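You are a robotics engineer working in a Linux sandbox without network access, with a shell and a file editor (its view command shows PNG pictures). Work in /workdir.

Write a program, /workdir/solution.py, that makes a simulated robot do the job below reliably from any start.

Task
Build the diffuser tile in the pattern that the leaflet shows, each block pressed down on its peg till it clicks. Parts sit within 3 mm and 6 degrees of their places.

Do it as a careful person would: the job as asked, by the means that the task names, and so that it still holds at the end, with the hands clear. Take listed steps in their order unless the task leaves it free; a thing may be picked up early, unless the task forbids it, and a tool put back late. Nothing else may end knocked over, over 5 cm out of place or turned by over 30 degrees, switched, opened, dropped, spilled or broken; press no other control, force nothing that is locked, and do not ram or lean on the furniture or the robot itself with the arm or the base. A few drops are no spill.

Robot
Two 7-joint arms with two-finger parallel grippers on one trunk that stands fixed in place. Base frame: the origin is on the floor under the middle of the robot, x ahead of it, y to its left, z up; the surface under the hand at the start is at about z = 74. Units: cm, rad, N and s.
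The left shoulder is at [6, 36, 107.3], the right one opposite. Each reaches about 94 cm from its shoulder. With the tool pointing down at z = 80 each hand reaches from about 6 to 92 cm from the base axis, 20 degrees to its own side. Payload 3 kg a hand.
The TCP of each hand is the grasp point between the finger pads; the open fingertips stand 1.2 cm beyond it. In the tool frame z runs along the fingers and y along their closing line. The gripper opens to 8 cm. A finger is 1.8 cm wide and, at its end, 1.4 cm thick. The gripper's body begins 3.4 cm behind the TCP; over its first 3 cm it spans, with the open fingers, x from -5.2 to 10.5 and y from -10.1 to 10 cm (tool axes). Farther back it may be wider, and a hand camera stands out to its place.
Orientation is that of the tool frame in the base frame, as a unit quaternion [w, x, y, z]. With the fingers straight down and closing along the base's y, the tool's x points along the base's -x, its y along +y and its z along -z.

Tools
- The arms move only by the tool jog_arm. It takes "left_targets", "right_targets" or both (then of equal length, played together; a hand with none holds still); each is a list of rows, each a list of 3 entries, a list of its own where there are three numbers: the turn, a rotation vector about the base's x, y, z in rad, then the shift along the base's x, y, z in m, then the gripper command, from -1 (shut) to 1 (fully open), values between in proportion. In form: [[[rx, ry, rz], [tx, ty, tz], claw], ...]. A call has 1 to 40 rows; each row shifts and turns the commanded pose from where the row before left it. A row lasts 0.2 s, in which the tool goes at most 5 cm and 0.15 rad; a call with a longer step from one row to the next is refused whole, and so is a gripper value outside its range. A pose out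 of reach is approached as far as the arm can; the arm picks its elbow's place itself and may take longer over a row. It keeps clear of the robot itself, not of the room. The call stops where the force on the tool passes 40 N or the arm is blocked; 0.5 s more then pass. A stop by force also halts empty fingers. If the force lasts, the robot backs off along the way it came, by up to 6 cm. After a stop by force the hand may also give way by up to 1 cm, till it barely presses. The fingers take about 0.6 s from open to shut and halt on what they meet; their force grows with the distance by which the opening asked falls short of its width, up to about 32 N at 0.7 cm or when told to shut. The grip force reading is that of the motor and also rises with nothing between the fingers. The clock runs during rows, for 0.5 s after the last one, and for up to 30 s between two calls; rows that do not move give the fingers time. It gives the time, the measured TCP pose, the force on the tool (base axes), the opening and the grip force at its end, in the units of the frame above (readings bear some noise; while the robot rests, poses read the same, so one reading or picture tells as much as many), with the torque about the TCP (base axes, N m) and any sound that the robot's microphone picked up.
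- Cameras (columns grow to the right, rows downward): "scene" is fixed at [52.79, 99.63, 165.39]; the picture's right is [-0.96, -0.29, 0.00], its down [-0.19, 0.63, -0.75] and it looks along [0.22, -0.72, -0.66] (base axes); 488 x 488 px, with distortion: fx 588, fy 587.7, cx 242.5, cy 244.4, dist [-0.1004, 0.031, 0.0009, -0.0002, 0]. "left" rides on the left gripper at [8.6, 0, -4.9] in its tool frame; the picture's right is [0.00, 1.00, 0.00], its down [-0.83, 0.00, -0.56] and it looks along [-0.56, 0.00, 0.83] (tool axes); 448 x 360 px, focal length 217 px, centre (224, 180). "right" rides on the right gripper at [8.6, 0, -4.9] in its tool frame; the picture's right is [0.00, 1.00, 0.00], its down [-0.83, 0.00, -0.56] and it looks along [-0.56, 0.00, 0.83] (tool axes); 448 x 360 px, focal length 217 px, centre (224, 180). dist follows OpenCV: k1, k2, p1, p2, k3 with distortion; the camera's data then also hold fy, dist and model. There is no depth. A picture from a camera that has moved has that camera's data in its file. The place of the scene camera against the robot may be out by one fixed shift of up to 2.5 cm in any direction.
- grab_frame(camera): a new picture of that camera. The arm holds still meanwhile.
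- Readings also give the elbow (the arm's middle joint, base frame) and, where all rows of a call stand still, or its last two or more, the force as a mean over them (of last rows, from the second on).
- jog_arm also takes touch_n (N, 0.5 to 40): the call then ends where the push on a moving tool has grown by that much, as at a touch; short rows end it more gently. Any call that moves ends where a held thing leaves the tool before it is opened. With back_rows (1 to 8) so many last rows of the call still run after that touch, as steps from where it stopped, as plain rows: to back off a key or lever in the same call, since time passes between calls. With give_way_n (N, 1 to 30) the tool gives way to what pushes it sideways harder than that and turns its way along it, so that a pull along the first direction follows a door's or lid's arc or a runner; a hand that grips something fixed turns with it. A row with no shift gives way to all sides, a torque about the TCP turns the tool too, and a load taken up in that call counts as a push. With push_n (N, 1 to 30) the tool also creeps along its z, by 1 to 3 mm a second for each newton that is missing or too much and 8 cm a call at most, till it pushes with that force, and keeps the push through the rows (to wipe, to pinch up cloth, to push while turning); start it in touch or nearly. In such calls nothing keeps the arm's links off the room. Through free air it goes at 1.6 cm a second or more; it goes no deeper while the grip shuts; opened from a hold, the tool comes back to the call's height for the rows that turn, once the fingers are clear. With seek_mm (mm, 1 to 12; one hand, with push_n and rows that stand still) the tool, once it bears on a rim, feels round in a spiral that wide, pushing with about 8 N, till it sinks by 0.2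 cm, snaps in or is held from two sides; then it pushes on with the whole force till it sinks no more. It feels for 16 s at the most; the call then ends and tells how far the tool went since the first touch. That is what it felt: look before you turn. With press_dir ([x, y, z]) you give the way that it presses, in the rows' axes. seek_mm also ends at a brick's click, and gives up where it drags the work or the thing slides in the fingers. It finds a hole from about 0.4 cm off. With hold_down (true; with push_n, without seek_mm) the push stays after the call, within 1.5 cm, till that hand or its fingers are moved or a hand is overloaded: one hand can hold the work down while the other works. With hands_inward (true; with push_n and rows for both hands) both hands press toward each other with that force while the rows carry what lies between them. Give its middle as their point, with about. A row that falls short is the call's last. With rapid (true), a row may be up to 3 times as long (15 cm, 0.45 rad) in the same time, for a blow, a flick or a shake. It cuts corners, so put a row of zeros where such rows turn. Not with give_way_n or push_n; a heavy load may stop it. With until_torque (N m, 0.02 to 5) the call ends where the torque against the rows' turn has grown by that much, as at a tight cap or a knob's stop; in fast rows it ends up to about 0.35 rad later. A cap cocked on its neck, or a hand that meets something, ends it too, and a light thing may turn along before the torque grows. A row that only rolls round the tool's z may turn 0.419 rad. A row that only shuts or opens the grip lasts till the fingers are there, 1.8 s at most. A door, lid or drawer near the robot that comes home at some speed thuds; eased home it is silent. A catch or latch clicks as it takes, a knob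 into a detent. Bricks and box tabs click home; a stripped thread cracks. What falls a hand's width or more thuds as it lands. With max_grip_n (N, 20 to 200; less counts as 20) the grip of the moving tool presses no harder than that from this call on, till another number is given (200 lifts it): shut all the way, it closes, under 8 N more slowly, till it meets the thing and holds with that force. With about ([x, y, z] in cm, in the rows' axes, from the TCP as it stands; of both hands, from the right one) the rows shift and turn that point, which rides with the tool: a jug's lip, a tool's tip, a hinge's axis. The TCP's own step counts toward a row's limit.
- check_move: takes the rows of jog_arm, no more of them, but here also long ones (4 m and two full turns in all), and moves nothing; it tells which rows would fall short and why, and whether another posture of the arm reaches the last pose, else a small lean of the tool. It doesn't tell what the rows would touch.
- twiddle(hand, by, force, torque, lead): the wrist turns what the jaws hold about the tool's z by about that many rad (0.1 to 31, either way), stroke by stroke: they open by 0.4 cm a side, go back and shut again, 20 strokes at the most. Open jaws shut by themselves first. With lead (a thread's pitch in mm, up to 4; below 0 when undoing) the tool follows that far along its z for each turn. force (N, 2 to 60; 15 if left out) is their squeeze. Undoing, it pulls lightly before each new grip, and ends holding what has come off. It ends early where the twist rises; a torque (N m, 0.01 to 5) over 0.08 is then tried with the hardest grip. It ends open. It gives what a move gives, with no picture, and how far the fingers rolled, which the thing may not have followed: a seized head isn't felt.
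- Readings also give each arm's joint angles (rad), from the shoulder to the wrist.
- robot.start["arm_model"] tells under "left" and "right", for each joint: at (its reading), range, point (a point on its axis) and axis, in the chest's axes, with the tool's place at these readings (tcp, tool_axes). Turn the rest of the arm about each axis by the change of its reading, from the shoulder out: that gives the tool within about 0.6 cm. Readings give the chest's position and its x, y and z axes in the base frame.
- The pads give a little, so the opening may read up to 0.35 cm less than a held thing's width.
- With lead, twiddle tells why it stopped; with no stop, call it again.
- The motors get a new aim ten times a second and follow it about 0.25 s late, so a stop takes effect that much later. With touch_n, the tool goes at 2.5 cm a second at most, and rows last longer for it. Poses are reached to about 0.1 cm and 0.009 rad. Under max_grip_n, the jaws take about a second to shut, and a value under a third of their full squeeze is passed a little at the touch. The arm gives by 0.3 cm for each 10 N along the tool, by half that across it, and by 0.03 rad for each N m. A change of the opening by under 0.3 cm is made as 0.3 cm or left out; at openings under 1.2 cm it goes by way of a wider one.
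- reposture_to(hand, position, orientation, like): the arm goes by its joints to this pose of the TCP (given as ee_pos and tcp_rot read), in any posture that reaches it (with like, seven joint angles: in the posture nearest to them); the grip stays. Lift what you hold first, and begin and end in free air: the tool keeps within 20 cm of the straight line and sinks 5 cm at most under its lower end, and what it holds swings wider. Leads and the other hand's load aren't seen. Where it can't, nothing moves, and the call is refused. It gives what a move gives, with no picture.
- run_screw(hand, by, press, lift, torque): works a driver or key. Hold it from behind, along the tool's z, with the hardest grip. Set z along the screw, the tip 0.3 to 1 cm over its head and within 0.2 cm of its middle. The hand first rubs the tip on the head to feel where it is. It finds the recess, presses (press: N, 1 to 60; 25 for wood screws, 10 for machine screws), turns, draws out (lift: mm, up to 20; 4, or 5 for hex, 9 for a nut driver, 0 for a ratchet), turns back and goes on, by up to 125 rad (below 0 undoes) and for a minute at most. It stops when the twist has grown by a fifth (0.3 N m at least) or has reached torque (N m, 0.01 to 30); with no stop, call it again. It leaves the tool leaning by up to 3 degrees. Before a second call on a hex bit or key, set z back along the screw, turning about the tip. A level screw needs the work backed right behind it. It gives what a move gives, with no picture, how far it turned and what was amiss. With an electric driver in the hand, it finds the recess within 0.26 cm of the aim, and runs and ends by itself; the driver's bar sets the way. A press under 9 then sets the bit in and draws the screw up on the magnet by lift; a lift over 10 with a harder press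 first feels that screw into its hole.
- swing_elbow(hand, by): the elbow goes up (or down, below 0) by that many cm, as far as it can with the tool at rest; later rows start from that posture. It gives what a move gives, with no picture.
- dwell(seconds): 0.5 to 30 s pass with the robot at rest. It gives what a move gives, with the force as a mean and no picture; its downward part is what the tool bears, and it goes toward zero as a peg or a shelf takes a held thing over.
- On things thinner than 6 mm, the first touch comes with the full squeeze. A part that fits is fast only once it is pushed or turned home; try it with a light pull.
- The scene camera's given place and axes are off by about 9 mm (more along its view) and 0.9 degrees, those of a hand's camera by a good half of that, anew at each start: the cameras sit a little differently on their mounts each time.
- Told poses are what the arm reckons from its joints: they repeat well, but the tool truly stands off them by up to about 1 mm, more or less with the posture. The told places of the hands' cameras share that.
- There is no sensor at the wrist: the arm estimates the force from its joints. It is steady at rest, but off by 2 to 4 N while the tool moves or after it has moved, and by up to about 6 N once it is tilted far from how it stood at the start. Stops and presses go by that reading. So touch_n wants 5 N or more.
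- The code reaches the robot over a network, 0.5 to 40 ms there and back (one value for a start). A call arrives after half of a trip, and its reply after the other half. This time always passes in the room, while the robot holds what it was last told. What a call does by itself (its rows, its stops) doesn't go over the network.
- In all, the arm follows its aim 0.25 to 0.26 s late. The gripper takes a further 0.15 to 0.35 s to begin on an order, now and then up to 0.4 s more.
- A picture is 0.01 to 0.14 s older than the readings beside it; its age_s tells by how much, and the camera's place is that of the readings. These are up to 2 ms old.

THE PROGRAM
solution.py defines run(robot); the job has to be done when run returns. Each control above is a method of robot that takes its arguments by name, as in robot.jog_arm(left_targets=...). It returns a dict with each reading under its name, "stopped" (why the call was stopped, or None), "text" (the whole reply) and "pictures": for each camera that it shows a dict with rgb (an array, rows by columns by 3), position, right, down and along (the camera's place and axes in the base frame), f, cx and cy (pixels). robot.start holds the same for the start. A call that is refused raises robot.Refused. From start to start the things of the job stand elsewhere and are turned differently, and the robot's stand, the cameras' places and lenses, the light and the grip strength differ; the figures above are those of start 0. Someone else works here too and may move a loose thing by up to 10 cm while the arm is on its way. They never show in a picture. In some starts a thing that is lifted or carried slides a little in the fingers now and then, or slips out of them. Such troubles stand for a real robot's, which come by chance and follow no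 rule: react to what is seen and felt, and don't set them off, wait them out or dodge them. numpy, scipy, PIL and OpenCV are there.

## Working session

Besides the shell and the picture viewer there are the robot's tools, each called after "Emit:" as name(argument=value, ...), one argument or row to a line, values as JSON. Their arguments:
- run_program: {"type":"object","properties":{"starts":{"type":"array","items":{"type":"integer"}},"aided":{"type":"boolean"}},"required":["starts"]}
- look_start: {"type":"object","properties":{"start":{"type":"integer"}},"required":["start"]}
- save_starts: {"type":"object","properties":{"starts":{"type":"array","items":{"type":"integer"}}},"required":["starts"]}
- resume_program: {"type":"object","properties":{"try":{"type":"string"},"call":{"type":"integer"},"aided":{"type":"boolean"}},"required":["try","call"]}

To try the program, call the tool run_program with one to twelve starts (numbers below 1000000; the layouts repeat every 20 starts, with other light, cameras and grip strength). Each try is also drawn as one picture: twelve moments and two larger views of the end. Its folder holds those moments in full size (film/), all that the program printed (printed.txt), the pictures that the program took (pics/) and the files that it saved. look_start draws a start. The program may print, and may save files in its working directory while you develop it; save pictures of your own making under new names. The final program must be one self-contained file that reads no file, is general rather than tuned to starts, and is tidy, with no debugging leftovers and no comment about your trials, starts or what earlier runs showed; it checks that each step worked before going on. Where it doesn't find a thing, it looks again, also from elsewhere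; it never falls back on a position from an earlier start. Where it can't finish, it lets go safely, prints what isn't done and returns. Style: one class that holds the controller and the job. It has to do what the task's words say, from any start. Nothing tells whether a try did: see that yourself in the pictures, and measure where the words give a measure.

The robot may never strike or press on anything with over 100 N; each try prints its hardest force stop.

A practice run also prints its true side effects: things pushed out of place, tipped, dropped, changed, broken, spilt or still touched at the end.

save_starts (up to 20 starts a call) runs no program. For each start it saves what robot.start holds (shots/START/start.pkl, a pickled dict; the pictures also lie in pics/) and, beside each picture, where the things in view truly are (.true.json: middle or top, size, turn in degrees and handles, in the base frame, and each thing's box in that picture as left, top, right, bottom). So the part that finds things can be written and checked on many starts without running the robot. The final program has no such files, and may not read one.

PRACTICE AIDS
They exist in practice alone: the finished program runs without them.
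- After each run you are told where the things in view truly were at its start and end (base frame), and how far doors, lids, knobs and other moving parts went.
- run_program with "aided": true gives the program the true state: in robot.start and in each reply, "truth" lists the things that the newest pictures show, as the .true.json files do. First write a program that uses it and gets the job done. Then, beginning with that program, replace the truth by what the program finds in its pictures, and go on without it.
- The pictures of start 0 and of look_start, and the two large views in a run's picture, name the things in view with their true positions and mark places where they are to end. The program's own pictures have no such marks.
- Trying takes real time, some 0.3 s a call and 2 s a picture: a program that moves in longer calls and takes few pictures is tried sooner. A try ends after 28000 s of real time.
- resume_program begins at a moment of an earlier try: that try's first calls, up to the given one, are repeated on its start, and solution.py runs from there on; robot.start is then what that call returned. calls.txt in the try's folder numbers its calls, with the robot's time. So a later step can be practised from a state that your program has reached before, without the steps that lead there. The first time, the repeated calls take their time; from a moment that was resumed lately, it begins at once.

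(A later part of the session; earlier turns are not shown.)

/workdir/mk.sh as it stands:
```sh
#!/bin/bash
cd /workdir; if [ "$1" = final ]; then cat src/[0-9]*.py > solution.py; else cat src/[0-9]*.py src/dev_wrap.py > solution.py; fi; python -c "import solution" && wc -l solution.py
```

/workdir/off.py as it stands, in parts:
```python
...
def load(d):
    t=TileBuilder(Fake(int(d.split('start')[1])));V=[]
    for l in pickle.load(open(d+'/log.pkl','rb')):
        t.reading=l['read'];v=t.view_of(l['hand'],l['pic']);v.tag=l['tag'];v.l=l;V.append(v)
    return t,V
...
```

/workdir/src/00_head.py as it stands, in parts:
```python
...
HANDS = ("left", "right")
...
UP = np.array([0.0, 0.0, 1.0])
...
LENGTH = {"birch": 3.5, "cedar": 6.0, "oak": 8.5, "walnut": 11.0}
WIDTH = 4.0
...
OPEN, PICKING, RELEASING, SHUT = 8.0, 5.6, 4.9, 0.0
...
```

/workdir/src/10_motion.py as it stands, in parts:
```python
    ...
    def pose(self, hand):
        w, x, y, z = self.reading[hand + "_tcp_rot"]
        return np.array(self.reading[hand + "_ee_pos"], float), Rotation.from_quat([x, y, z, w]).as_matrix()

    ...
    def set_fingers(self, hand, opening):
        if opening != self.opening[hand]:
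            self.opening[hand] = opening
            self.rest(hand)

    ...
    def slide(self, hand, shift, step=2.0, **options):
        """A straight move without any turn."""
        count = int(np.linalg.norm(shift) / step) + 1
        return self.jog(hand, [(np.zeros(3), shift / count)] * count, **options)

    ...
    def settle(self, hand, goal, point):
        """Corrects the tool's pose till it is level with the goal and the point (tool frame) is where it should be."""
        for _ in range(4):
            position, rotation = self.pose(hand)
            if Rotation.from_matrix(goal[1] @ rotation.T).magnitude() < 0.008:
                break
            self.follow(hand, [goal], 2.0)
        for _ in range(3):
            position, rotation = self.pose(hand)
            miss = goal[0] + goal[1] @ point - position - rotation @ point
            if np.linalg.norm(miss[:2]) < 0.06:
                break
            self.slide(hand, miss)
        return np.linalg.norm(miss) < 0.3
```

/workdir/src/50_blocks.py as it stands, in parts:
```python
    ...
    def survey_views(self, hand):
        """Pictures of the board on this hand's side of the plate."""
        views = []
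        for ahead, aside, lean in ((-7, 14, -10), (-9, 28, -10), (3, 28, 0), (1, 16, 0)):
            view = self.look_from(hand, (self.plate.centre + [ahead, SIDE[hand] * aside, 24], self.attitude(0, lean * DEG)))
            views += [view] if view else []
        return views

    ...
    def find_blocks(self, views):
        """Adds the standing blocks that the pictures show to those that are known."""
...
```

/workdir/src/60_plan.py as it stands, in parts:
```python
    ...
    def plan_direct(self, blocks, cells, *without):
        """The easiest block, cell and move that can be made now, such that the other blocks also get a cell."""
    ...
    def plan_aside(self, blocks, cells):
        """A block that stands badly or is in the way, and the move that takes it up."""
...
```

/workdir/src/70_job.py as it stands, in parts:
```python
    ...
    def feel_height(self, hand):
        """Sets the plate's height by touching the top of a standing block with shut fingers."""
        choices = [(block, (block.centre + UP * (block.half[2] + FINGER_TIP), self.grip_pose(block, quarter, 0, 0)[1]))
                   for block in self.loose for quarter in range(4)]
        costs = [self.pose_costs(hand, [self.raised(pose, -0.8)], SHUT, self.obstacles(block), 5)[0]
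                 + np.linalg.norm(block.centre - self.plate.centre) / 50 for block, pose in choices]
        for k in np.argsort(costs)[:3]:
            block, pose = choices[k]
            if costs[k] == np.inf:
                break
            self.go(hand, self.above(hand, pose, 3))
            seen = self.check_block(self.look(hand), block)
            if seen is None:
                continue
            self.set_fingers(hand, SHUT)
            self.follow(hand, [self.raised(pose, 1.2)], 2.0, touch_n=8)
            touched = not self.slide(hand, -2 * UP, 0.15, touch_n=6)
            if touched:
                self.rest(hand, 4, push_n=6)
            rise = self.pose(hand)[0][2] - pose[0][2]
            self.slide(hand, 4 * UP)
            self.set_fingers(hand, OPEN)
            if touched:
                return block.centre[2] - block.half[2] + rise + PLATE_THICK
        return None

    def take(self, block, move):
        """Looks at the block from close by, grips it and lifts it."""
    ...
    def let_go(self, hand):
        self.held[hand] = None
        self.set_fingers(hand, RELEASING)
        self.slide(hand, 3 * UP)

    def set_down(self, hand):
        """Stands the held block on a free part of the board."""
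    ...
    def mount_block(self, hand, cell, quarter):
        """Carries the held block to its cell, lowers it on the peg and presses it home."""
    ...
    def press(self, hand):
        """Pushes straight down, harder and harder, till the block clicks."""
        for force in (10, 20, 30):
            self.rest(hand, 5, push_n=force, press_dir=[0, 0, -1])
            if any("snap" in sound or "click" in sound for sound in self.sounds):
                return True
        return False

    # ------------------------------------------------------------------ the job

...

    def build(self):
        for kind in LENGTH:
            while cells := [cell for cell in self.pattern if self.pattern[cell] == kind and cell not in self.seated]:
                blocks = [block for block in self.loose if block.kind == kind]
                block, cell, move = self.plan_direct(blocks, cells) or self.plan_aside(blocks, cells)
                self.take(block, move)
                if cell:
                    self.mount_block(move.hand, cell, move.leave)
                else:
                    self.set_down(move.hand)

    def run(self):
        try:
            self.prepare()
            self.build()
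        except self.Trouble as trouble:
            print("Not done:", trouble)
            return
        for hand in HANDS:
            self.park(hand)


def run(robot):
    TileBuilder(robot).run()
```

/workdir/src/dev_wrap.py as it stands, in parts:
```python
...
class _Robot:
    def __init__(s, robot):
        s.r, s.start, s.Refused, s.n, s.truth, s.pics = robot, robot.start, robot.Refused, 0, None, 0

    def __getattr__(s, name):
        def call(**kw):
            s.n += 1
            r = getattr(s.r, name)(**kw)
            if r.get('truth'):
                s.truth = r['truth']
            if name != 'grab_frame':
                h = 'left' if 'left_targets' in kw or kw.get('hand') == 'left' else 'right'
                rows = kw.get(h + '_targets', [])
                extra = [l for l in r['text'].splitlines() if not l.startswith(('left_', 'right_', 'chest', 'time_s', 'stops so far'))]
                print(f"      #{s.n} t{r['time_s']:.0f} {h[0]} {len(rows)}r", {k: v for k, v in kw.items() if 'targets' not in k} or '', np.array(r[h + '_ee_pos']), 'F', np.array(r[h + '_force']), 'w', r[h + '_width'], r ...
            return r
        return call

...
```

Emit:
run_program(
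  starts=[0],
  aided=true,
)

```text
start 0: the program ran to its end; ended at 468 s after 289 calls; force stops 0; side effects: df block2 is still touched; picture: runs/008_start0/film.png
truly, at the start (base frame, cm): tall walnut block middle [82.5, 26.5, 81.1], turned -97.0 degrees; tall walnut block middle [82.5, -4.5, 81.1], turned -90.0 degrees; tall walnut block middle [82.5, 33.8, 81.1], turned -92.0 degrees; long oak block middle [82.5, -11.8, 79.8], turned -95.0 degrees; long oak block middle [73.5, 26.5, 79.8], turned -86.0 degrees; long oak block middle [73.5, -4.5, 79.8], turned -89.0 degrees; long oak block middle [73.5, 33.8, 79.8], turned -85.0 degrees; medium cedar block middle [73.5, -11.8, 78.6], turned -87.0 degrees; medium cedar block middle [73.5, 41.0, 78.6], turned -97.0 degrees; medium cedar block middle [73.5, -19.0, 78.6], turned -89.0 degrees; medium cedar block middle [64.5, 26.5, 78.6], turned -93.0 degrees; short birch block middle [64.5, -4.5, 77.3], turned -98.0 degrees; short birch block middle [64.5, 33.8, 77.3], turned -95.0 degrees; short birch block middle [64.5, -11.8, 77.3], turned -94.0 degrees; short birch block middle [64.5, 41.0, 77.3], turned -91.0 degrees; diffuser board middle [72.0, 11.0, 75.3], turned -90.0 degrees
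truly, at the end (base frame, cm): tall walnut block middle [82.5, 26.5, 81.1], turned -97.0 degrees; tall walnut block middle [82.5, -4.5, 81.1], turned -90.0 degrees; tall walnut block middle [72.7, 13.2, 92.9], turned 0.0 degrees; long oak block middle [68.6, 4.6, 81.7], turned -90.0 degrees; long oak block middle [81.5, 8.9, 81.7], turned -90.0 degrees; long oak block middle [68.6, 17.5, 81.7], turned 180.0 degrees; long oak block middle [77.2, 13.2, 81.7], turned 180.0 degrees; medium cedar block middle [72.9, 8.9, 80.4], turned 0.0 degrees; medium cedar block middle [81.5, 4.6, 80.4], turned -90.0 degrees; medium cedar block middle [68.6, 13.2, 80.4], turned -90.0 degrees; medium cedar block middle [77.2, 17.5, 80.4], turned -90.0 degrees; short birch block middle [68.6, 8.9, 79.2], turned -90.0 degrees; short birch block middle [81.5, 13.2, 79.2], turned -90.0 degrees; short birch block middle [72.9, 4.6, 79.2], turned -180.0 degrees; short birch block middle [72.9, 17.5, 79.2], turned -180.0 degrees; diffuser back plate middle [75.1, 11.0, 77.2], turned -90.0 degrees
 l 20r  [72.93 13.16 97.68] F [ 1.7 -1.  -1. ] w 4.0 31.8  ["left joints allow a turn about the tool's z of: [4.363, -1.745]"]
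      #283 look left view 52
   check_held <view 52> <walnut [-0.03 -0.    4.76] yaw0.0 z[ 0.  0. -1.]> -> <walnut [-0.02  0.    4.71] yaw0.0 z[-0.01  0.   -1.  ] support=0.91> (0.3s)
   refine_plate <view 52> <walnut [-0.02  0.    4.71] yaw0.0 z[-0.01  0.   -1.  ] support=0.91> -> 0.87 (0.0s)
     plate <plate [75.04 11.03 77.42] yaw0.1 z[0. 0. 1.]> 
   settle left ([72.83 13.17 97.12] yaw0 ax[ 0.01  0.   -1.  ]) -> False (0.0s)
      #284 t466 l 2r  [72.88 13.18 97.63] F [ 1.8 -0.7 -0.9] w 4.0 31.1  ["left joints allow a turn about the tool's z of: [4.363, -1.745]"]
      #285 look left view 53
   check_held <view 53> <walnut [-0.02  0.    4.71] yaw0.0 z[-0.01  0.   -1.  ] support=0.91> -> <walnut [-0.02  0.01  4.69] yaw-0.0 z[-0.01  0.   -1.  ] support=0.86> (0.3s)
   refine_plate <view 53> <walnut [-0.02  0.01  4.69] yaw-0.0 z[-0.01  0.   -1.  ] support=0.86> -> 0.89 (0.1s)
     plate <plate [75.03 11.03 77.41] yaw0.0 z[0. 0. 1.]> 
   settle left ([72.8  13.16 97.11] yaw0 ax[ 0.01  0.   -1.  ]) -> False (0.0s)
      #286 t467 l 2r  [72.78 13.15 97.59] F [ 1.9 -1.4 -1.2] w 4.0 32.0  ["left joints allow a turn about the tool's z of: [4.363, -1.745]"]
      #287 look left view 54
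   check_held <view 54> <walnut [-0.02  0.01  4.69] yaw-0.0 z[-0.01  0.   -1.  ] support=0.86> -> <walnut [-0.04  0.01  4.7 ] yaw-0.0 z[-0.01  0.   -1.  ] support=0.93> (0.3s)
   refine_plate <view 54> <walnut [-0.04  0.01  4.7 ] yaw-0.0 z[-0.01  0.   -1.  ] support=0.93> -> 0.85 (0.1s)
     plate <plate [75.04 11.03 77.41] yaw0.1 z[0. 0. 1.]> 
   settle left ([72.8  13.16 97.11] yaw0 ax[ 0.01  0.   -1.  ]) -> False (0.0s)
      #288 t468 l 2r  [72.78 13.15 97.58] F [ 1.8 -1.3 -1.3] w 4.0 32.2  ["left joints allow a turn about the tool's z of: [4.363, -1.745]"]
      #289 look left view 55
   check_held <view 55> <walnut [-0.04  0.01  4.7 ] yaw-0.0 z[-0.01  0.   -1.  ] support=0.93> -> <walnut [-0.04  0.01  4.69] yaw-0.1 z[-0.01  0.   -1.  ] support=0.90> (0.3s)
   refine_plate <view 55> <walnut [-0.04  0.01  4.69] yaw-0.1 z[-0.01  0.   -1.  ] support=0.90> -> 0.87 (0.1s)
     plate <plate [75.04 11.03 77.41] yaw0.1 z[0. 0. 1.]> 
   settle left ([72.8  13.17 97.1 ] yaw-0 ax[ 0.01  0.   -1.  ]) -> False (0.0s)
!! TROUBLE a walnut block would not go on its peg
Not done: a walnut block would not go on its peg
END seated 12 calls 289 views 56 real 542 cpu 26
```

```bash
cd /workdir && sed -e 's/\["\(left\|right\) joints allow[^]]*\]"\]//' runs/008_start0/printed.txt | cut -c1-210 | grep -v '^      #' | head -150
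```

```text
>> find_plate
     plate <plate [73.8 11.3 77.8] yaw0.2 z[0. 0. 1.]> 
>> circle_plate left
   circle_plate -> [6 items] (0.1s)
   calibrate left [6 items] -> True (0.2s)
     plate <plate [75.02 11.01 77.35] yaw-0.1 z[0. 0. 1.]> [-0.12  0.13  1.16 -0.01 -0.01 -0.01]
>> read_leaflet left
>> survey_views left
   survey_views -> [<view 8>, <view 9>, <view 10>, <view 11>] (0.1s)
>> circle_plate right
   circle_plate -> [6 items] (0.2s)
   calibrate right [6 items] -> True (0.2s)
     plate <plate [74.96 11.07 77.36] yaw0.1 z[0. 0. 1.]> [ 0.    0.3  -0.04 -0.    0.    0.01]
>> survey_views right
   survey_views -> [<view 18>, <view 19>, <view 20>, <view 21>] (0.1s)
   find_blocks [8 items] -> None (4.6s)
      <cedar [ 73.48 -18.93  78.53] yaw1.9 z[-0.  0.  1.] support=0.85 score=0.56>
      <cedar [64.44 26.54 78.62] yaw-3.4 z[0. 0. 1.] support=0.93 score=0.54>
      <cedar [73.48 41.03 78.53] yaw-7.1 z[-0.  0.  1.] support=0.91 score=0.52>
      <cedar [ 73.47 -11.75  78.51] yaw4.0 z[-0.  0.  1.] support=0.82 score=0.50>
      <oak [73.42 -4.42 79.83] yaw0.9 z[ 0. -0.  1.] support=0.88 score=0.49>
      <oak [73.44 26.52 79.84] yaw4.3 z[ 0. -0.  1.] support=0.83 score=0.48>
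      <oak [73.5  33.81 79.77] yaw4.9 z[-0.  0.  1.] support=0.85 score=0.47>
      <oak [ 82.51 -11.71  79.73] yaw-3.9 z[-0. -0.  1.] support=0.85 score=0.46>
      <birch [64.48 33.83 77.26] yaw-5.2 z[-0. -0.  1.] support=0.75 score=0.44>
      <walnut [82.43 26.51 81.08] yaw-7.3 z[-0. -0.  1.] support=0.71 score=0.44>
      <walnut [82.56 33.82 80.95] yaw-2.5 z[ 0. -0.  1.] support=0.77 score=0.43>
      <walnut [82.36 -4.41 81.13] yaw1.3 z[-0.  0.  1.] support=0.77 score=0.43>
      <birch [ 64.43 -11.74  77.31] yaw-3.3 z[0. 0. 1.] support=0.70 score=0.43>
      <birch [64.49 41.04 77.27] yaw-0.4 z[ 0. -0.  1.] support=0.90 score=0.40>
      <birch [64.43 -4.46 77.39] yaw-7.2 z[-0.  0.  1.] support=0.74 score=0.38>
>> feel_height right
   check_block <view 22> <oak [73.42 -4.42 79.83] yaw0.9 z[ 0. -0.  1.] support=0.88 score=0.49> -> <oak [73.49 -4.45 79.83] yaw0.6 z[ 0. -0.  1.] support=0.79 score=0.45> (0.4s)
   feel_height -> 77.40 (0.4s)
>> feel_height left
   check_block <view 23> <oak [73.44 26.52 79.84] yaw4.3 z[ 0. -0.  1.] support=0.83 score=0.48> -> <oak [73.52 26.52 79.84] yaw3.4 z[-0. -0.  1.] support=0.79 score=0.43> (0.4s)
   feel_height -> 77.42 (0.5s)
   calibrate right [6 items] -> True (0.2s)
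     plate <plate [74.95 11.06 77.4 ] yaw0.1 z[0. 0. 1.]> [ 0.02  0.31 -0.08 -0.    0.    0.01]
   calibrate left [6 items] -> True (0.2s)
     plate <plate [75.   11.02 77.42] yaw0.0 z[0. 0. 1.]> [-0.13  0.14  1.1  -0.01 -0.   -0.01]
   find_blocks [8 items] -> None (2.0s)
      <cedar [ 73.48 -18.93  78.59] yaw1.9 z[-0.  0.  1.] support=0.85 score=0.55>
      <cedar [64.44 26.53 78.69] yaw-3.5 z[0. 0. 1.] support=0.89 score=0.54>
      <cedar [73.47 41.02 78.61] yaw-7.1 z[-0.  0.  1.] support=0.92 score=0.53>
      <cedar [ 73.47 -11.75  78.55] yaw4.1 z[-0.  0.  1.] support=0.83 score=0.50>
      <oak [73.42 -4.42 79.87] yaw0.9 z[ 0. -0.  1.] support=0.89 score=0.49>
      <oak [73.45 26.53 79.91] yaw4.3 z[ 0. -0.  1.] support=0.84 score=0.49>
      <oak [73.5  33.81 79.85] yaw4.9 z[-0.  0.  1.] support=0.86 score=0.47>
      <oak [ 82.51 -11.71  79.77] yaw-4.0 z[-0. -0.  1.] support=0.84 score=0.45>
      <birch [64.49 33.83 77.33] yaw-5.2 z[-0. -0.  1.] support=0.72 score=0.44>
      <walnut [82.44 26.51 81.13] yaw-7.1 z[-0. -0.  1.] support=0.71 score=0.44>
      <walnut [82.38 -4.41 81.17] yaw1.1 z[-0. -0.  1.] support=0.78 score=0.43>
      <walnut [82.54 33.84 81.03] yaw-2.5 z[-0. -0.  1.] support=0.77 score=0.43>
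      <birch [ 64.43 -11.74  77.36] yaw-3.3 z[0. 0. 1.] support=0.70 score=0.43>
      <birch [64.48 41.03 77.35] yaw-0.4 z[-0. -0.  1.] support=0.89 score=0.40>
      <birch [64.44 -4.46 77.43] yaw-7.3 z[-0.  0.  1.] support=0.73 score=0.38>
>> take <birch [64.44 -4.46 77.43] yaw-7.3 z[-0.  0.  1.] support=0.73 score=0.38> <cost=3.00 hand=left lean=0 depth=0.30 take=3 leave=0>
   check_block <view 24> <birch [64.44 -4.46 77.43] yaw-7.3 z[-0.  0.  1.] support=0.73 score=0.38> -> <birch [64.54 -4.54 77.43] yaw-8.5 z[-0.  0.  1.] support=0.71 score=0.28> (0.4s)
   settle left ([64.54 -4.54 83.25] yaw-9 ax[ 0.  0. -1.]) -> True (0.0s)
>> mount_block left [0, 1] 0
   check_held <view 25> <birch [0.05 0.   1.51] yaw0.0 z[ 0.  0. -1.]> -> <birch [-0.04  0.05  1.64] yaw0.0 z[-0.02 -0.   -1.  ] support=0.76> (0.3s)
   refine_plate <view 25> <birch [-0.04  0.05  1.64] yaw0.0 z[-0.02 -0.   -1.  ] support=0.76> -> 0.92 (0.0s)
     plate <plate [74.98 11.02 77.42] yaw-0.1 z[0. 0. 1.]> 
   settle left ([68.46  8.83 83.31] yaw-0 ax[ 0.02 -0.   -1.  ]) -> True (0.0s)
   press left -> True (0.0s)
>> take <birch [ 64.43 -11.74  77.36] yaw-3.3 z[0. 0. 1.] support=0.70 score=0.43> <cost=2.69 hand=left lean=0 depth=0.30 take=0 leave=3>
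   check_block <view 26> <birch [ 64.43 -11.74  77.36] yaw-3.3 z[0. 0. 1.] support=0.70 score=0.43> -> <birch [ 64.55 -11.81  77.36] yaw-4.9 z[0. 0. 1.] support=0.68 score=0.29> (0.4s)
   settle left ([ 64.55 -11.81  83.32] yaw-5 ax[ 0.  0. -1.]) -> True (0.0s)
>> mount_block left [1, 0] 3
   check_held <view 27> <birch [0.08 0.   1.53] yaw0.0 z[ 0.  0. -1.]> -> <birch [-0.   -0.03  1.58] yaw-0.0 z[-0.02 -0.   -1.  ] support=0.78> (0.3s)
   refine_plate <view 27> <birch [-0.   -0.03  1.58] yaw-0.0 z[-0.02 -0.   -1.  ] support=0.78> -> 0.93 (0.0s)
     plate <plate [74.96 11.01 77.42] yaw-0.1 z[0. 0. 1.]> 
   settle left ([72.83  4.6  85.25] yaw-90 ax[-0.   -0.02 -1.  ]) -> True (0.0s)
   press left -> True (0.0s)
>> take <birch [64.48 41.03 77.35] yaw-0.4 z[-0. -0.  1.] support=0.89 score=0.40> <cost=3.05 hand=left lean=0 depth=0.30 take=0 leave=3>
   check_block <view 28> <birch [64.48 41.03 77.35] yaw-0.4 z[-0. -0.  1.] support=0.89 score=0.40> -> <birch [64.58 41.02 77.34] yaw-0.8 z[-0.  0.  1.] support=0.83 score=0.26> (0.4s)
   settle left ([64.58 41.02 83.37] yaw-1 ax[ 0.  0. -1.]) -> True (0.0s)
>> mount_block left [1, 3] 3
   check_held <view 29> <birch [ 0.02 -0.    1.52] yaw0.0 z[ 0.  0. -1.]> -> <birch [-0.08 -0.02  1.57] yaw-0.0 z[ 0.02 -0.   -1.  ] support=0.88> (0.3s)
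   refine_plate <view 29> <birch [-0.08 -0.02  1.57] yaw-0.0 z[ 0.02 -0.   -1.  ] support=0.88> -> 0.98 (0.0s)
     plate <plate [74.96 11.05 77.42] yaw-0.1 z[0. 0. 1.]> 
   settle left ([72.84 17.55 83.24] yaw-90 ax[-0.    0.02 -1.  ]) -> True (0.0s)
   press left -> True (0.0s)
   plan_aside [<birch [64.49 33.83 77.33] yaw-5.2 z[-0. -0.  1.] support=0.72 score=0.44>] [[3, 2]] -> [<cedar [64.44 26.53 78.69] yaw-3.5 z[0. 0. 1.] support=0.89 score=0.54>, None, <cost=1.91 hand=left lean=5
>> take <cedar [64.44 26.53 78.69] yaw-3.5 z[0. 0. 1.] support=0.89 score=0.54> <cost=1.91 hand=left lean=5 depth=0.80 take=0 leave=0>
   check_block <view 30> <cedar [64.44 26.53 78.69] yaw-3.5 z[0. 0. 1.] support=0.89 score=0.54> -> <cedar [64.56 26.49 78.68] yaw-4.3 z[0. 0. 1.] support=0.65 score=0.41> (0.4s)
   settle left ([64.56 26.49 85.36] yaw-4 ax[ 0.09 -0.01 -1.  ]) -> True (0.0s)
>> set_down left
   check_held <view 31> <cedar [0.23 0.   2.21] yaw0.0 z[-0.09  0.   -1.  ]> -> <cedar [ 0.21 -0.05  2.3 ] yaw-0.1 z[-0.09  0.   -1.  ] support=0.79> (0.3s)
   settle left ([59.58 -1.06 82.93] yaw-90 ax[ 0.   -0.09 -1.  ]) -> True (0.0s)
>> take <birch [64.49 33.83 77.33] yaw-5.2 z[-0. -0.  1.] support=0.72 score=0.44> <cost=2.94 hand=left lean=5 depth=0.30 take=0 leave=0>
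   check_block <view 32> <birch [64.49 33.83 77.33] yaw-5.2 z[-0. -0.  1.] support=0.72 score=0.44> -> <birch [64.56 33.8  77.32] yaw-5.2 z[-0. -0.  1.] support=0.76 score=0.28> (0.4s)
   settle left ([64.56 33.8  83.22] yaw-5 ax[ 0.09 -0.01 -1.  ]) -> True (0.0s)
>> mount_block left [3, 2] 0
   check_held <view 33> <birch [ 0.08 -0.    1.5 ] yaw0.0 z[-0.09  0.   -1.  ]> -> <birch [0.04 0.04 1.49] yaw0.0 z[-0.1 -0.  -1. ] support=0.89> (0.3s)
   refine_plate <view 33> <birch [0.04 0.04 1.49] yaw0.0 z[-0.1 -0.  -1. ] support=0.89> -> 0.91 (0.0s)
     plate <plate [74.96 11.07 77.42] yaw0.0 z[0. 0. 1.]> 
   settle left ([81.31 13.18 83.16] yaw0 ax[ 0.1 -0.  -1. ]) -> True (0.0s)
   press left -> True (0.0s)
>> take <cedar [59.56 -1.09 78.62] yaw-0.1 z[0. 0. 1.]> <cost=1.80 hand=left lean=5 depth=0.80 take=3 leave=0>
   check_block <view 34> <cedar [59.56 -1.09 78.62] yaw-0.1 z[0. 0. 1.]> -> <cedar [59.58 -1.04 78.61] yaw1.1 z[ 0. -0.  1.] support=0.83 score=0.46> (0.4s)
   settle left ([59.58 -1.04 85.34] yaw-89 ax[ 0.   -0.09 -1.  ]) -> True (0.0s)
>> mount_block left [2, 3] 0
   check_held <view 35> <cedar [0.22 0.   2.11] yaw0.0 z[-0.09  0.   -1.  ]> -> <cedar [0.18 0.02 2.15] yaw-0.0 z[-0.1   0.   -0.99] support=0.96> (0.3s)
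   refine_plate <view 35> <cedar [0.18 0.02 2.15] yaw-0.0 z[-0.1   0.   -0.99] support=0.96> -> 0.81 (0.0s)
     plate <plate [74.94 11.04 77.42] yaw-0.0 z[0. 0. 1.]> 
   settle left ([77.05 17.47 87.07] yaw-0 ax[ 0.1   0.   -0.99]) -> True (0.0s)
   press left -> True (0.0s)
>> take <cedar [ 73.48 -18.93  78.59] yaw1.9 z[-0.  0.  1.] support=0.85 score=0.55> <cost=2.12 hand=right lean=10 depth=0.80 take=1 leave=1>
   check_block <view 36> <cedar [ 73.48 -18.93  78.59] yaw1.9 z[-0.  0.  1.] support=0.85 score=0.55> -> <cedar [ 73.49 -18.89  78.58] yaw1.9 z[-0. -0.  1.] support=0.78 score=0.44> (0.4s)
   settle right ([ 73.49 -18.89  85.37] yaw92 ax[-0.01  0.17 -0.98]) -> True (0.0s)
>> mount_block right [0, 2] 1
   check_held <view 37> <cedar [ 0.31 -0.    2.13] yaw0.0 z[-0.17  0.   -0.98]> -> <cedar [0.24 0.03 2.15] yaw-0.0 z[-0.16  0.   -0.99] support=0.92> (0.3s)
   refine_plate <view 37> <cedar [0.24 0.03 2.15] yaw-0.0 z[-0.16  0.   -0.99] support=0.92> -> 0.73 (0.0s)
     plate <plate [74.96 11.11 77.42] yaw0.0 z[0. 0. 1.]> 
   settle right ([68.54 13.14 87.08] yaw90 ax[-0.    0.16 -0.99]) -> True (0.0s)
   press right -> True (0.0s)
>> take <cedar [73.47 41.02 78.61] yaw-7.1 z[-0.  0.  1.] support=0.92 score=0.53> <cost=3.73 hand=left lean=20 depth=0.80 take=2 leave=3>
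   check_block <view 38> <cedar [73.47 41.02 78.61] yaw-7.1 z[-0.  0.  1.] support=0.92 score=0.53> -> <cedar [73.52 40.96 78.6 ] yaw-6.3 z[-0. -0.  1.] support=0.87 score=0.21> (0.4s)
   settle left ([73.52 40.96 85.33] yaw-96 ax[-0.04 -0.34 -0.94]) -> True (0.0s)
>> mount_block left [3, 0] 3
   check_held <view 39> <cedar [0.8 0.  2.1] yaw0.0 z[-0.34  0.   -0.94]> -> <cedar [0.8  0.01 2.13] yaw0.0 z[-0.33 -0.   -0.94] support=0.83> (0.3s)
   refine_plate <view 39> <cedar [0.8  0.01 2.13] yaw0.0 z[-0.33 -0.   -0.94] support=0.83> -> 0.78 (0.0s)
     plate <plate [75.06 11.1  77.42] yaw-0.1 z[0. 0. 1.]> 
   settle left ([81.49  4.6  85.2 ] yaw-90 ax[-0.   -0.33 -0.94]) -> True (0.0s)
   press left -> True (0.0s)
>> take <cedar [ 73.47 -11.75  78.55] yaw4.1 z[-0.  0.  1.] support=0.83 score=0.50> <cost=3.83 hand=right lean=-5 depth=0.30 take=1 leave=2>
   check_block <view 40> <cedar [ 73.47 -11.75  78.55] yaw4.1 z[-0.  0.  1.] support=0.83 score=0.50> -> <cedar [ 73.5  -11.65  78.55] yaw3.5 z[-0.  0.  1.] support=0.92 score=0.44> (0.4s)
   settle right ([ 73.5  -11.65  85.73] yaw93 ax[ 0.01 -0.09 -1.  ]) -> True (0.0s)
>> mount_block right [1, 1] 2
   check_held <view 41> <cedar [-0.24 -0.    2.7 ] yaw0.0 z[ 0.09  0.   -1.  ]> -> <cedar [-0.23 -0.1   2.77] yaw-0.0 z[ 0.08  0.   -1.  ] support=0.85> (0.3s)
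   refine_plate <view 41> <cedar [-0.23 -0.1   2.77] yaw-0.0 z[ 0.08  0.   -1.  ] support=0.85> -> 0.81 (0.0s)
     plate <plate [75.05 11.12 77.42] yaw0.1 z[0. 0. 1.]> 
   settle right ([72.9   8.87 90.2 ] yaw-180 ax[ 0.08 -0.   -1.  ]) -> True (0.0s)
   press right -> True (0.0s)
>> take <oak [73.42 -4.42 79.87] yaw0.9 z[ 0. -0.  1.] support=0.89 score=0.49> <cost=1.86 hand=left lean=5 depth=0.80 take=0 leave=3>
   check_block <view 42> <oak [73.42 -4.42 79.87] yaw0.9 z[ 0. -0.  1.] support=0.89 score=0.49> -> <oak [73.6  -4.48 79.86] yaw0.7 z[ 0. -0.  1.] support=0.78 score=0.48> (0.4s)
   settle left ([73.6  -4.48 87.75] yaw1 ax[ 0.09  0.   -1.  ]) -> True (0.0s)
>> mount_block left [0, 3] 3
   check_held <view 43> <oak [0.23 0.   3.47] yaw0.0 z[-0.09  0.   -1.  ]> -> <oak [0.22 0.   3.53] yaw0.0 z[-0.09 -0.   -1.  ] support=0.96> (0.3s)
   refine_plate <view 43> <oak [0.22 0.   3.53] yaw0.0 z[-0.09 -0.   -1.  ] support=0.96> -> 0.88 (0.0s)
     plate <plate [75.02 11.05 77.42] yaw-0.0 z[0. 0. 1.]> 
   settle left ([68.57 17.61 92.2 ] yaw-90 ax[-0.   -0.09 -1.  ]) -> True (0.0s)
   press left -> True (0.0s)
>> take <oak [ 82.51 -11.71  79.77] yaw-4.0 z[-0. -0.  1.] support=0.84 score=0.45> <cost=2.61 hand=right lean=10 depth=0.80 take=1 leave=1>
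   check_block <view 44> <oak [ 82.51 -11.71  79.77] yaw-4.0 z[-0. -0.  1.] support=0.84 score=0.45> -> <oak [ 82.48 -11.67  79.76] yaw-4.5 z[-0. -0.  1.] support=0.91 score=0.28> (0.4s)
   settle right ([ 82.48 -11.67  87.76] yaw85 ax[ 0.01  0.17 -0.98]) -> True (0.0s)
>> mount_block right [0, 0] 1
   check_held <view 45> <oak [ 0.59 -0.    3.46] yaw0.0 z[-0.17  0.   -0.98]> -> <oak [0.55 0.01 3.4 ] yaw-0.0 z[-0.18  0.   -0.98] support=0.80> (0.3s)
```

View /workdir/runs/008_start0/film.png

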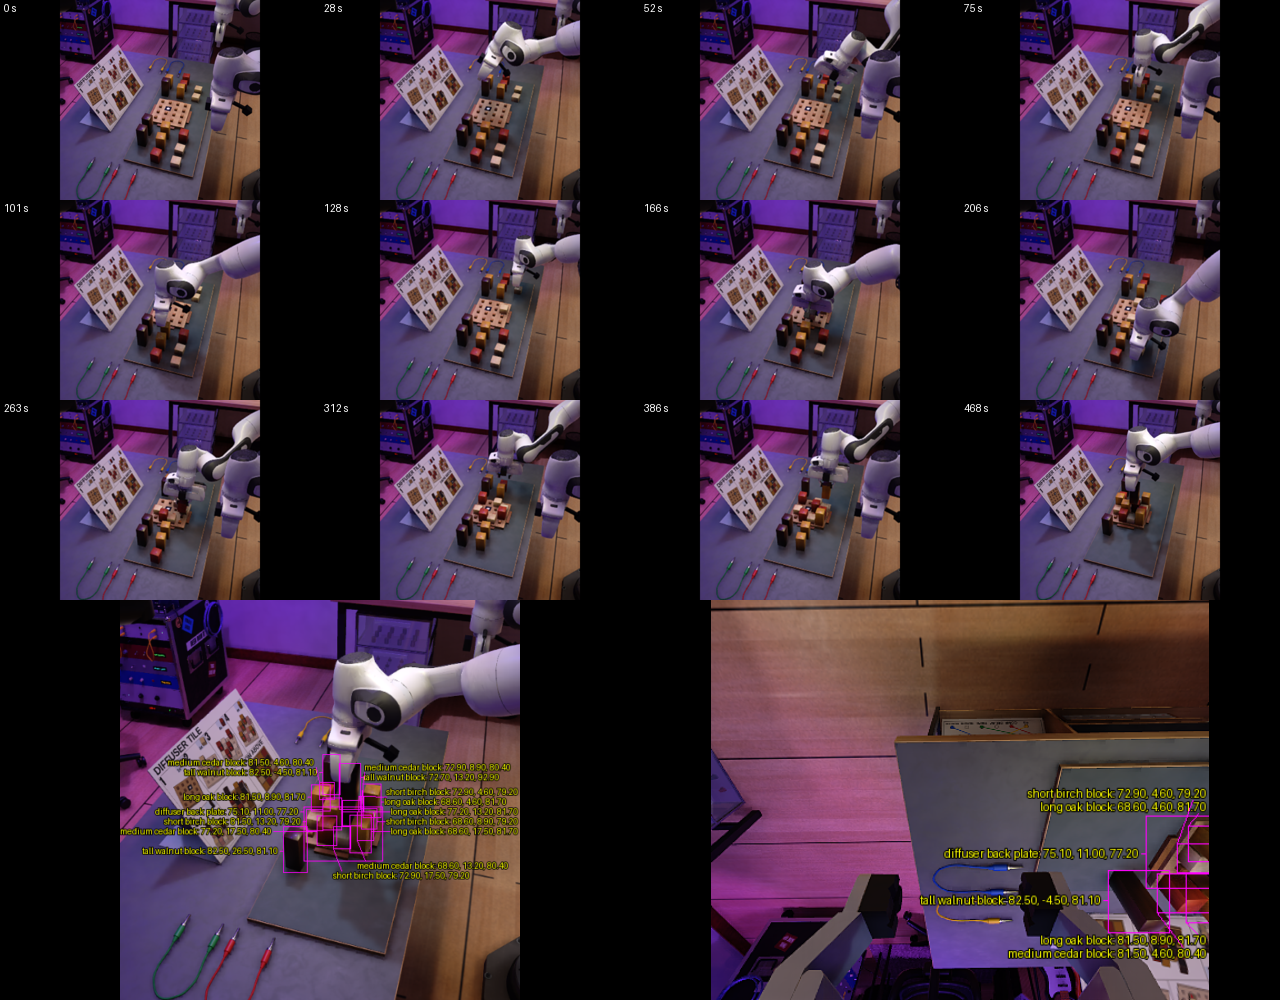

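```bash
cd /workdir && sed -i "s/'time_s', 'stops so far'/'time_s', 'stops so far', 'left joints allow', 'right joints allow'/" src/dev_wrap.py; sed -e 's/\(, \)\?"\(left\|right\) joints allow[^]]*\]"//' runs/008_start0/printed.txt | cut -c1-230 > /tmp/p.txt; grep -n 'feel_height right' /tmp/p.txt; sed -n '/>> feel_height left/,/calibrate right/p' /tmp/p.txt | head -14; sed -n '/>> take <birch \[64.44 -4.46/,/>> take <birch \[64.48/p' /tmp/p.txt | grep '#'; echo; grep -B1 -A2 "push_n.*press_dir" /tmp/p.txt | grep '#' | grep -v '^--' | tail -52 | cut -c7-170
```

```text
79:>> feel_height right
>> feel_height left
      #56 t89 r 13r  [ 46.95 -39.12 104.32] F [ 0.   0.2 -0.9] w 7.99 0.0  []
      #57 t92 l 10r  [73.38 26.55 88.21] F [ 0.7 -0.8  0. ] w 7.99 0.1  []
      #58 look left view 23
   check_block <view 23> <oak [73.44 26.52 79.84] yaw4.3 z[ 0. -0.  1.] support=0.83 score=0.48> -> <oak [73.52 26.52 79.84] yaw3.4 z[-0. -0.  1.] support=0.79 score=0.43> (0.4s)
      #59 t94 l 1r  [73.4  26.55 88.24] F [ 0.5 -0.5  0.3] w 0.0 25.1  []
      #60 t95 l 2r {'touch_n': 8} [73.45 26.52 86.55] F [-1.1  0.   0.8] w 0.0 25.0  []
      #61 t98 l 14r {'touch_n': 6} [73.48 26.53 85.33] F [-1.  0.  1.] w 0.0 25.3 STOP stopped in row 13 (left hand): the force on the tool changed by as much as was asked; the  []
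      #62 t100 l 4r {'push_n': 6} [73.51 26.51 85.32] F [-2.4  0.4  5.8] w 0.0 24.9  []
      #63 t101 l 3r  [73.47 26.53 88.97] F [1. 0. 0.] w 0.0 24.3  []
      #64 t102 l 1r  [73.47 26.52 89.01] F [ 1.   0.  -0.1] w 7.99 0.1  []
   feel_height -> 77.42 (0.5s)
   calibrate right [6 items] -> True (0.2s)
      #65 t108 l 10r  [64.4  -4.44 83.25] F [ 1.  -0.7  0.8] w 7.99 0.1  []
      #66 t109 l 1r  [64.41 -4.41 83.25] F [ 1.  -0.7  0.9] w 5.59 0.1  []
      #67 look left view 24
      #68 t111 l 2r  [64.55 -4.58 83.24] F [ 0.5 -1.3  1.1] w 5.59 0.0  []
      #69 t113 l 9r {'touch_n': 8} [64.59 -4.62 78.97] F [ 0.9 -0.7 -0.6] w 5.59 0.1  []
      #70 t114 l 1r  [64.57 -4.61 78.94] F [ 0.9 -0.5 -0.7] w 3.92 32.2  []
      #71 t115 l 1r  [64.52 -4.55 80.41] F [ 0.5 -0.8 -0.6] w 3.92 32.3  []
      #72 t117 l 8r  [68.7   8.87 83.78] F [ 0.1  0.  -1.2] w 3.92 32.0  []
      #73 look left view 25
      #74 t118 l 2r  [68.42  8.76 83.28] F [ 0.2 -0.2 -1.9] w 3.92 31.7  []
      #75 t119 l 2r  [68.47  8.91 83.27] F [ 0.5 -0.7 -2. ] w 3.92 32.1  []
      #76 t120 l 1r  [68.49  8.8  83.36] F [ 0.2 -0.2 -2.3] w 3.92 31.8  []
      #77 t122 l 5r {'touch_n': 8} [68.55  8.81 81.14] F [ 2.5 -0.1  0.2] w 3.92 32.3  []
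      #78 t123 l 5r {'push_n': 10, 'press_dir': [0, 0, -1]} [68.58  8.82 80.74] F [0.6 1.9 9.9] w 3.92 32.0  [, 'heard: snap']
      #79 t125 l 1r  [68.57  8.82 80.73] F [ 0.5 -0.6  0.1] w 4.92 0.0  []
      #80 t126 l 2r  [68.4   8.82 83.15] F [ 0.4 -0.2 -1. ] w 4.92 0.1  []
      #81 t128 l 7r  [ 64.44 -11.78  83.33] F [ 1.1 -0.4  0.1] w 4.92 0.0  []
      #82 t129 l 1r  [ 64.44 -11.76  83.32] F [ 1.  -0.5  0.4] w 5.62 0.0  []
      #83 look left view 26
      #84 t131 l 2r  [ 64.57 -11.82  83.33] F [ 0.6 -0.3  0.1] w 5.62 0.0  []
      #85 t133 l 10r {'touch_n': 8} [ 64.62 -11.83  78.89] F [ 0.  -0.2  0.6] w 5.62 0.1  []
      #86 t135 l 1r  [ 64.63 -11.82  78.89] F [ 0.  -0.1  0.7] w 3.92 32.4  []
      #87 t136 l 1r  [ 64.58 -11.79  80.3 ] F [ 0.   0.  -2.2] w 3.92 31.3  []
      #88 t140 l 19r  [72.85  4.43 85.74] F [ 0.3  0.  -0.2] w 3.92 32.0  []
      #89 look left view 27
      #90 t141 l 2r  [72.83  4.61 85.31] F [-0.2 -0.5 -0.6] w 3.92 32.3  []
      #91 t144 l 9r {'touch_n': 8} [72.8   4.53 81.06] F [ 0.9 -3.5  0.7] w 3.92 31.5  []
      #92 t145 l 5r {'push_n': 10, 'press_dir': [0, 0, -1]} [72.86  4.56 80.8 ] F [-1.4 -2.5  8.5] w 3.92 31.8  []
      #93 t147 l 5r {'push_n': 20, 'press_dir': [0, 0, -1]} [72.84  4.49 80.69] F [-6.6  0.5 20.1] w 3.92 32.3  [, 'heard: snap']
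      #94 t149 l 1r  [72.83  4.5  80.69] F [ 0.7 -0.9  1.3] w 4.96 0.0  []
      #95 t150 l 2r  [72.85  4.58 82.56] F [ 0.5 -0.3  0.6] w 4.96 0.1  []

#77 t122 l 5r {'touch_n': 8} [68.55  8.81 81.14] F [ 2.5 -0.1  0.2] w 3.92 32.3  []
#78 t123 l 5r {'push_n': 10, 'press_dir': [0, 0, -1]} [68.58  8.82 80.74] F [0.6 1.9 9.9] w 3.92 32.0  [, 'heard: snap']
#79 t125 l 1r  [68.57  8.82 80.73] F [ 0.5 -0.6  0.1] w 4.92 0.0  []
#91 t144 l 9r {'touch_n': 8} [72.8   4.53 81.06] F [ 0.9 -3.5  0.7] w 3.92 31.5  []
#92 t145 l 5r {'push_n': 10, 'press_dir': [0, 0, -1]} [72.86  4.56 80.8 ] F [-1.4 -2.5  8.5] w 3.92 31.8  []
#93 t147 l 5r {'push_n': 20, 'press_dir': [0, 0, -1]} [72.84  4.49 80.69] F [-6.6  0.5 20.1] w 3.92 32.3  [, 'heard: snap']
#94 t149 l 1r  [72.83  4.5  80.69] F [ 0.7 -0.9  1.3] w 4.96 0.0  []
#107 t170 l 5r {'touch_n': 8} [72.82 17.46 81.06] F [ 0.8 -1.4  2.1] w 3.92 32.1  []
#108 t171 l 5r {'push_n': 10, 'press_dir': [0, 0, -1]} [72.85 17.46 80.78] F [-1.1 -0.9  8.5] w 3.92 32.0  []
#109 t173 l 5r {'push_n': 20, 'press_dir': [0, 0, -1]} [72.87 17.44 80.67] F [-8.1  1.3 20.9] w 3.92 31.9  [, 'heard: snap']
#110 t174 l 1r  [72.87 17.45 80.67] F [0.4 1.  1.5] w 4.92 0.1  []
#135 t214 l 5r {'touch_n': 8} [81.35 13.2  81.05] F [3.1 0.3 1.1] w 3.92 32.2  []
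#136 t215 l 5r {'push_n': 10, 'press_dir': [0, 0, -1]} [81.37 13.2  80.65] F [0.1 0.9 8.5] w 3.92 31.7  [, 'heard: snap']
#137 t217 l 1r  [81.37 13.2  80.65] F [ 0.  -0.5  0.5] w 4.92 0.1  []
#149 t236 l 9r {'touch_n': 8} [77.1  17.49 82.84] F [0.8 0.5 0.5] w 4.0 31.9  []
#150 t237 l 5r {'push_n': 10, 'press_dir': [0, 0, -1]} [77.11 17.49 82.65] F [-0.6  0.8  9.5] w 4.0 31.8  []
#151 t239 l 5r {'push_n': 20, 'press_dir': [0, 0, -1]} [77.16 17.47 82.62] F [-4.2  2.  19.6] w 4.0 32.4  []
#152 t240 l 5r {'push_n': 30, 'press_dir': [0, 0, -1]} [77.23 17.49 82.54] F [-7.1  3.  29.3] w 4.0 31.8  [, 'heard: snap']
#153 t243 l 1r  [77.26 17.5  82.55] F [0.3 0.1 0.4] w 4.88 0.2  []
#168 t268 r 9r {'touch_n': 8} [68.61 13.21 82.92] F [-0.5  1.3 -0.8] w 4.0 32.5  []
#169 t269 r 5r {'push_n': 10, 'press_dir': [0, 0, -1]} [68.6  13.26 82.62] F [-4.5 -0.9  8.9] w 4.0 32.1  []
#170 t271 r 5r {'push_n': 20, 'press_dir': [0, 0, -1]} [68.6  13.26 82.51] F [-11.9  -5.2  20.7] w 4.0 31.5  [, 'heard: snap']
#171 t273 r 1r  [68.62 13.25 82.52] F [-1.3  0.1 -0.9] w 4.88 0.0  []
#185 t299 l 5r {'touch_n': 8} [81.53  4.65 82.98] F [ 1.  -1.7  1.1] w 4.0 31.8  []
#186 t300 l 5r {'push_n': 10, 'press_dir': [0, 0, -1]} [81.55  4.63 82.75] F [-2.9 -0.5 10.8] w 4.0 32.2  []
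#187 t302 l 5r {'push_n': 20, 'press_dir': [0, 0, -1]} [81.53  4.52 82.67] F [-7.5 -0.4 18.9] w 4.0 32.3  [, 'heard: snap']
#188 t304 l 1r  [81.53  4.52 82.67] F [ 0.4 -1.1  0.6] w 4.88 0.0  []
#202 t329 r 14r {'touch_n': 8} [72.83  8.85 83.48] F [-1.6  0.4 -0.9] w 3.92 32.3  []
#203 t331 r 5r {'push_n': 10, 'press_dir': [0, 0, -1]} [72.79  8.9  83.07] F [-9.5 -3.7  8.1] w 3.92 31.7  [, 'heard: snap']
#204 t332 r 1r  [72.79  8.91 83.07] F [-1.4  0.3 -0.4] w 4.96 0.0  []
#221 t362 l 14r {'touch_n': 8} [68.64 17.62 85.47] F [-0.7 -1.2 -0.7] w 4.0 32.5  []
#222 t363 l 5r {'push_n': 10, 'press_dir': [0, 0, -1]} [68.65 17.52 85.19] F [-2.6 -0.9  7.5] w 4.0 32.1  [, 'heard: snap']
#223 t365 l 1r  [68.65 17.52 85.18] F [-0.6  0.   0.2] w 4.88 0.0  []
#238 t389 r 14r {'touch_n': 8} [68.63  4.62 85.34] F [-1.6  2.5 -1.5] w 4.0 32.0  []
#239 t391 r 5r {'push_n': 10, 'press_dir': [0, 0, -1]} [68.63  4.66 85.15] F [-3.3  1.2  9.6] w 4.0 31.9  []
#240 t392 r 5r {'push_n': 20, 'press_dir': [0, 0, -1]} [68.6   4.75 85.05] F [-6.6 -0.7 18.9] w 4.0 31.7  [, 'heard: snap']
#241 t394 r 1r  [68.59  4.74 85.05] F [-1.1  1.  -0.4] w 4.88 0.1  []
#254 t416 l 14r {'touch_n': 8} [81.35  8.87 86.13] F [ 0.5 -0.2 -0.9] w 3.96 31.9  []
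#255 t418 l 5r {'push_n': 10, 'press_dir': [0, 0, -1]} [81.38  8.85 85.84] F [-0.8  1.3  9.4] w 3.96 31.8  []
#256 t420 l 5r {'push_n': 20, 'press_dir': [0, 0, -1]} [81.48  8.88 85.73] F [-2.3  3.  17.9] w 3.96 32.0  [, 'heard: snap']
#257 t421 l 1r  [81.48  8.88 85.74] F [ 0.8 -0.7  0.1] w 4.96 0.1  []
#269 t442 l 19r {'touch_n': 8} [77.19 13.26 85.35] F [-0.3 -0.7 -1.9] w 4.0 32.8  []
#270 t444 l 5r {'push_n': 10, 'press_dir': [0, 0, -1]} [77.21 13.26 85.12] F [-0.9 -1.   8.5] w 4.0 32.2  []
#271 t445 l 5r {'push_n': 20, 'press_dir': [0, 0, -1]} [77.26 13.23 85.09] F [-3.8 -0.1 19.6] w 4.0 32.0  []
#272 t447 l 5r {'push_n': 30, 'press_dir': [0, 0, -1]} [77.25 13.17 85.02] F [-8.1  1.4 28.6] w 4.0 32.0  [, 'heard: snap']
#273 t449 l 1r  [77.25 13.17 85.02] F [ 0.3 -1.  -0.2] w 4.88 0.1  []
```

```bash
cd /workdir && python - <<'E'
import pickle
L=pickle.load(open('runs/008_start0/log.pkl','rb'))
t=L[40]['truth'];print(type(t),len(t));print(t if not isinstance(t,list) else t[:2]); print([x['name'] for x in t] if isinstance(t,list) else t.keys())
E
ls -la runs/008_start0 | head; du -sh runs; df -h . | tail -1
```

```text
<class 'list'> 16
[{'name': 'tall walnut block', 'centre': [82.5, 26.5, 81.1], 'size': [4.0, 4.0, 11.0], 'yaw': -97.0, 'tilt': 0, 'foot_top_z': [75.6, 86.6]}, {'name': 'tall walnut block', 'centre': [82.5, -4.5, 81.1], 'size': [4.0, 4.0, 11.0], 'yaw': -90.0, 'tilt': 0, 'foot_top_z': [75.6, 86.6]}]
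['tall walnut block', 'tall walnut block', 'tall walnut block', 'long oak block', 'long oak block', 'long oak block', 'long oak block', 'medium cedar block', 'medium cedar block', 'medium cedar block', 'medium cedar block', 'short birch block', 'short birch block', 'short birch block', 'short birch block', 'blue patch plug']
total 28464
drwxr-xr-x  4 agent agent     4096 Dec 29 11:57 .
drwxr-xr-x 14 agent agent     4096 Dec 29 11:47 ..
-rw-r--r--  1 agent agent     5772 Jan  1  1970 calls.txt
drwxr-xr-x  2 agent agent     4096 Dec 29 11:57 film
-rw-r--r--  1 agent agent  1281651 Jan  1  1970 film.png
-rw-r--r--  1 agent agent 27707125 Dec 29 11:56 log.pkl
drwxr-xr-x  2 agent agent     4096 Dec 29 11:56 pics
-rw-r--r--  1 agent agent    54111 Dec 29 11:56 printed.txt
-rw-r--r--  1 agent agent    65854 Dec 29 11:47 solution.py
234M	runs
/dev/vda        252G  1.7G   80G   2% /
```

```bash
cd /workdir && python - <<'E'
p='src/10_motion.py';s=open(p).read()
s=s.replace('''            if np.linalg.norm(miss[:2]) < 0.06:
                break
            self.slide(hand, miss)
        return np.linalg.norm(miss) < 0.3''','''            if np.linalg.norm(miss[:2]) < 0.08:
                break
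            self.slide(hand, miss)
        return np.linalg.norm(miss[:2]) < 0.3''')
open(p,'w').write(s)
p='src/70_job.py';s=open(p).read()
s=s.replace("self.slide(hand, 3 * UP)","self.slide(hand, 4 * UP)")
s=s.replace('''                return True
        return False
''','''                return True
        self.slide(hand, -0.8 * UP, 0.05)
        return any("snap" in sound or "click" in sound for sound in self.sounds)
''')
i=s.index("    def build(self)");j=s.index("    def run(self)")
s=s[:i]+'''    def recover(self):
        for hand in HANDS:
            if self.reading[hand + "_width"] < WIDTH - 1:
                self.held[hand] = None
            elif not self.held[hand] and self.opening[hand] == SHUT:
                self.set_fingers(hand, RELEASING)
            if self.pose(hand)[0][2] < self.floor + 22:
                self.slide(hand, UP * (self.floor + 22 - self.pose(hand)[0][2]))
            if self.held[hand]:
                self.set_down(hand)
        self.surveyed, self.loose = False, []
        self.find_blocks([view for hand in self.hands for view in self.survey_views(hand)])
        self.surveyed = True

    def build(self):
        troubles = 0
        for kind in LENGTH:
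            while cells := [cell for cell in self.pattern if self.pattern[cell] == kind and cell not in self.seated]:
                blocks = [block for block in self.loose if block.kind == kind]
                if not blocks:
                    break
                try:
                    block, cell, move = self.plan_direct(blocks, cells) or self.plan_aside(blocks, cells)
                    self.take(block, move)
                    if cell:
                        self.mount_block(move.hand, cell, move.leave)
                    else:
                        self.set_down(move.hand)
                except self.Trouble:
                    troubles += 1
                    if troubles > 5:
                        raise
                    self.recover()

'''+s[j:]
open(p,'w').write(s)
p='src/dev_wrap.py';s=open(p).read()
s=s.replace('''                s.truth = r['truth']
''','''                s.truth = r['truth']
                for x in s.truth:
                    key = (x['name'], tuple(x['centre']), x.get('tilt'))
                    if ('block' in x['name'] or 'plate' in x['name']) and not any(k[0] == key[0] and k[2] == key[2] and np.abs(np.subtract(k[1], key[1])).max() < 0.25 for k in s.known):
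                        s.known.append(key)
                        if s.n > 30:
                            print('        truth:', x['name'], x['centre'], 'yaw', x.get('yaw'), 'tilt', x.get('tilt'))
''').replace("s.r, s.start, s.Refused,","s.known = []\n        s.r, s.start, s.Refused,")
open(p,'w').write(s)
E
./mk.sh
```

```text
1224 solution.py
```

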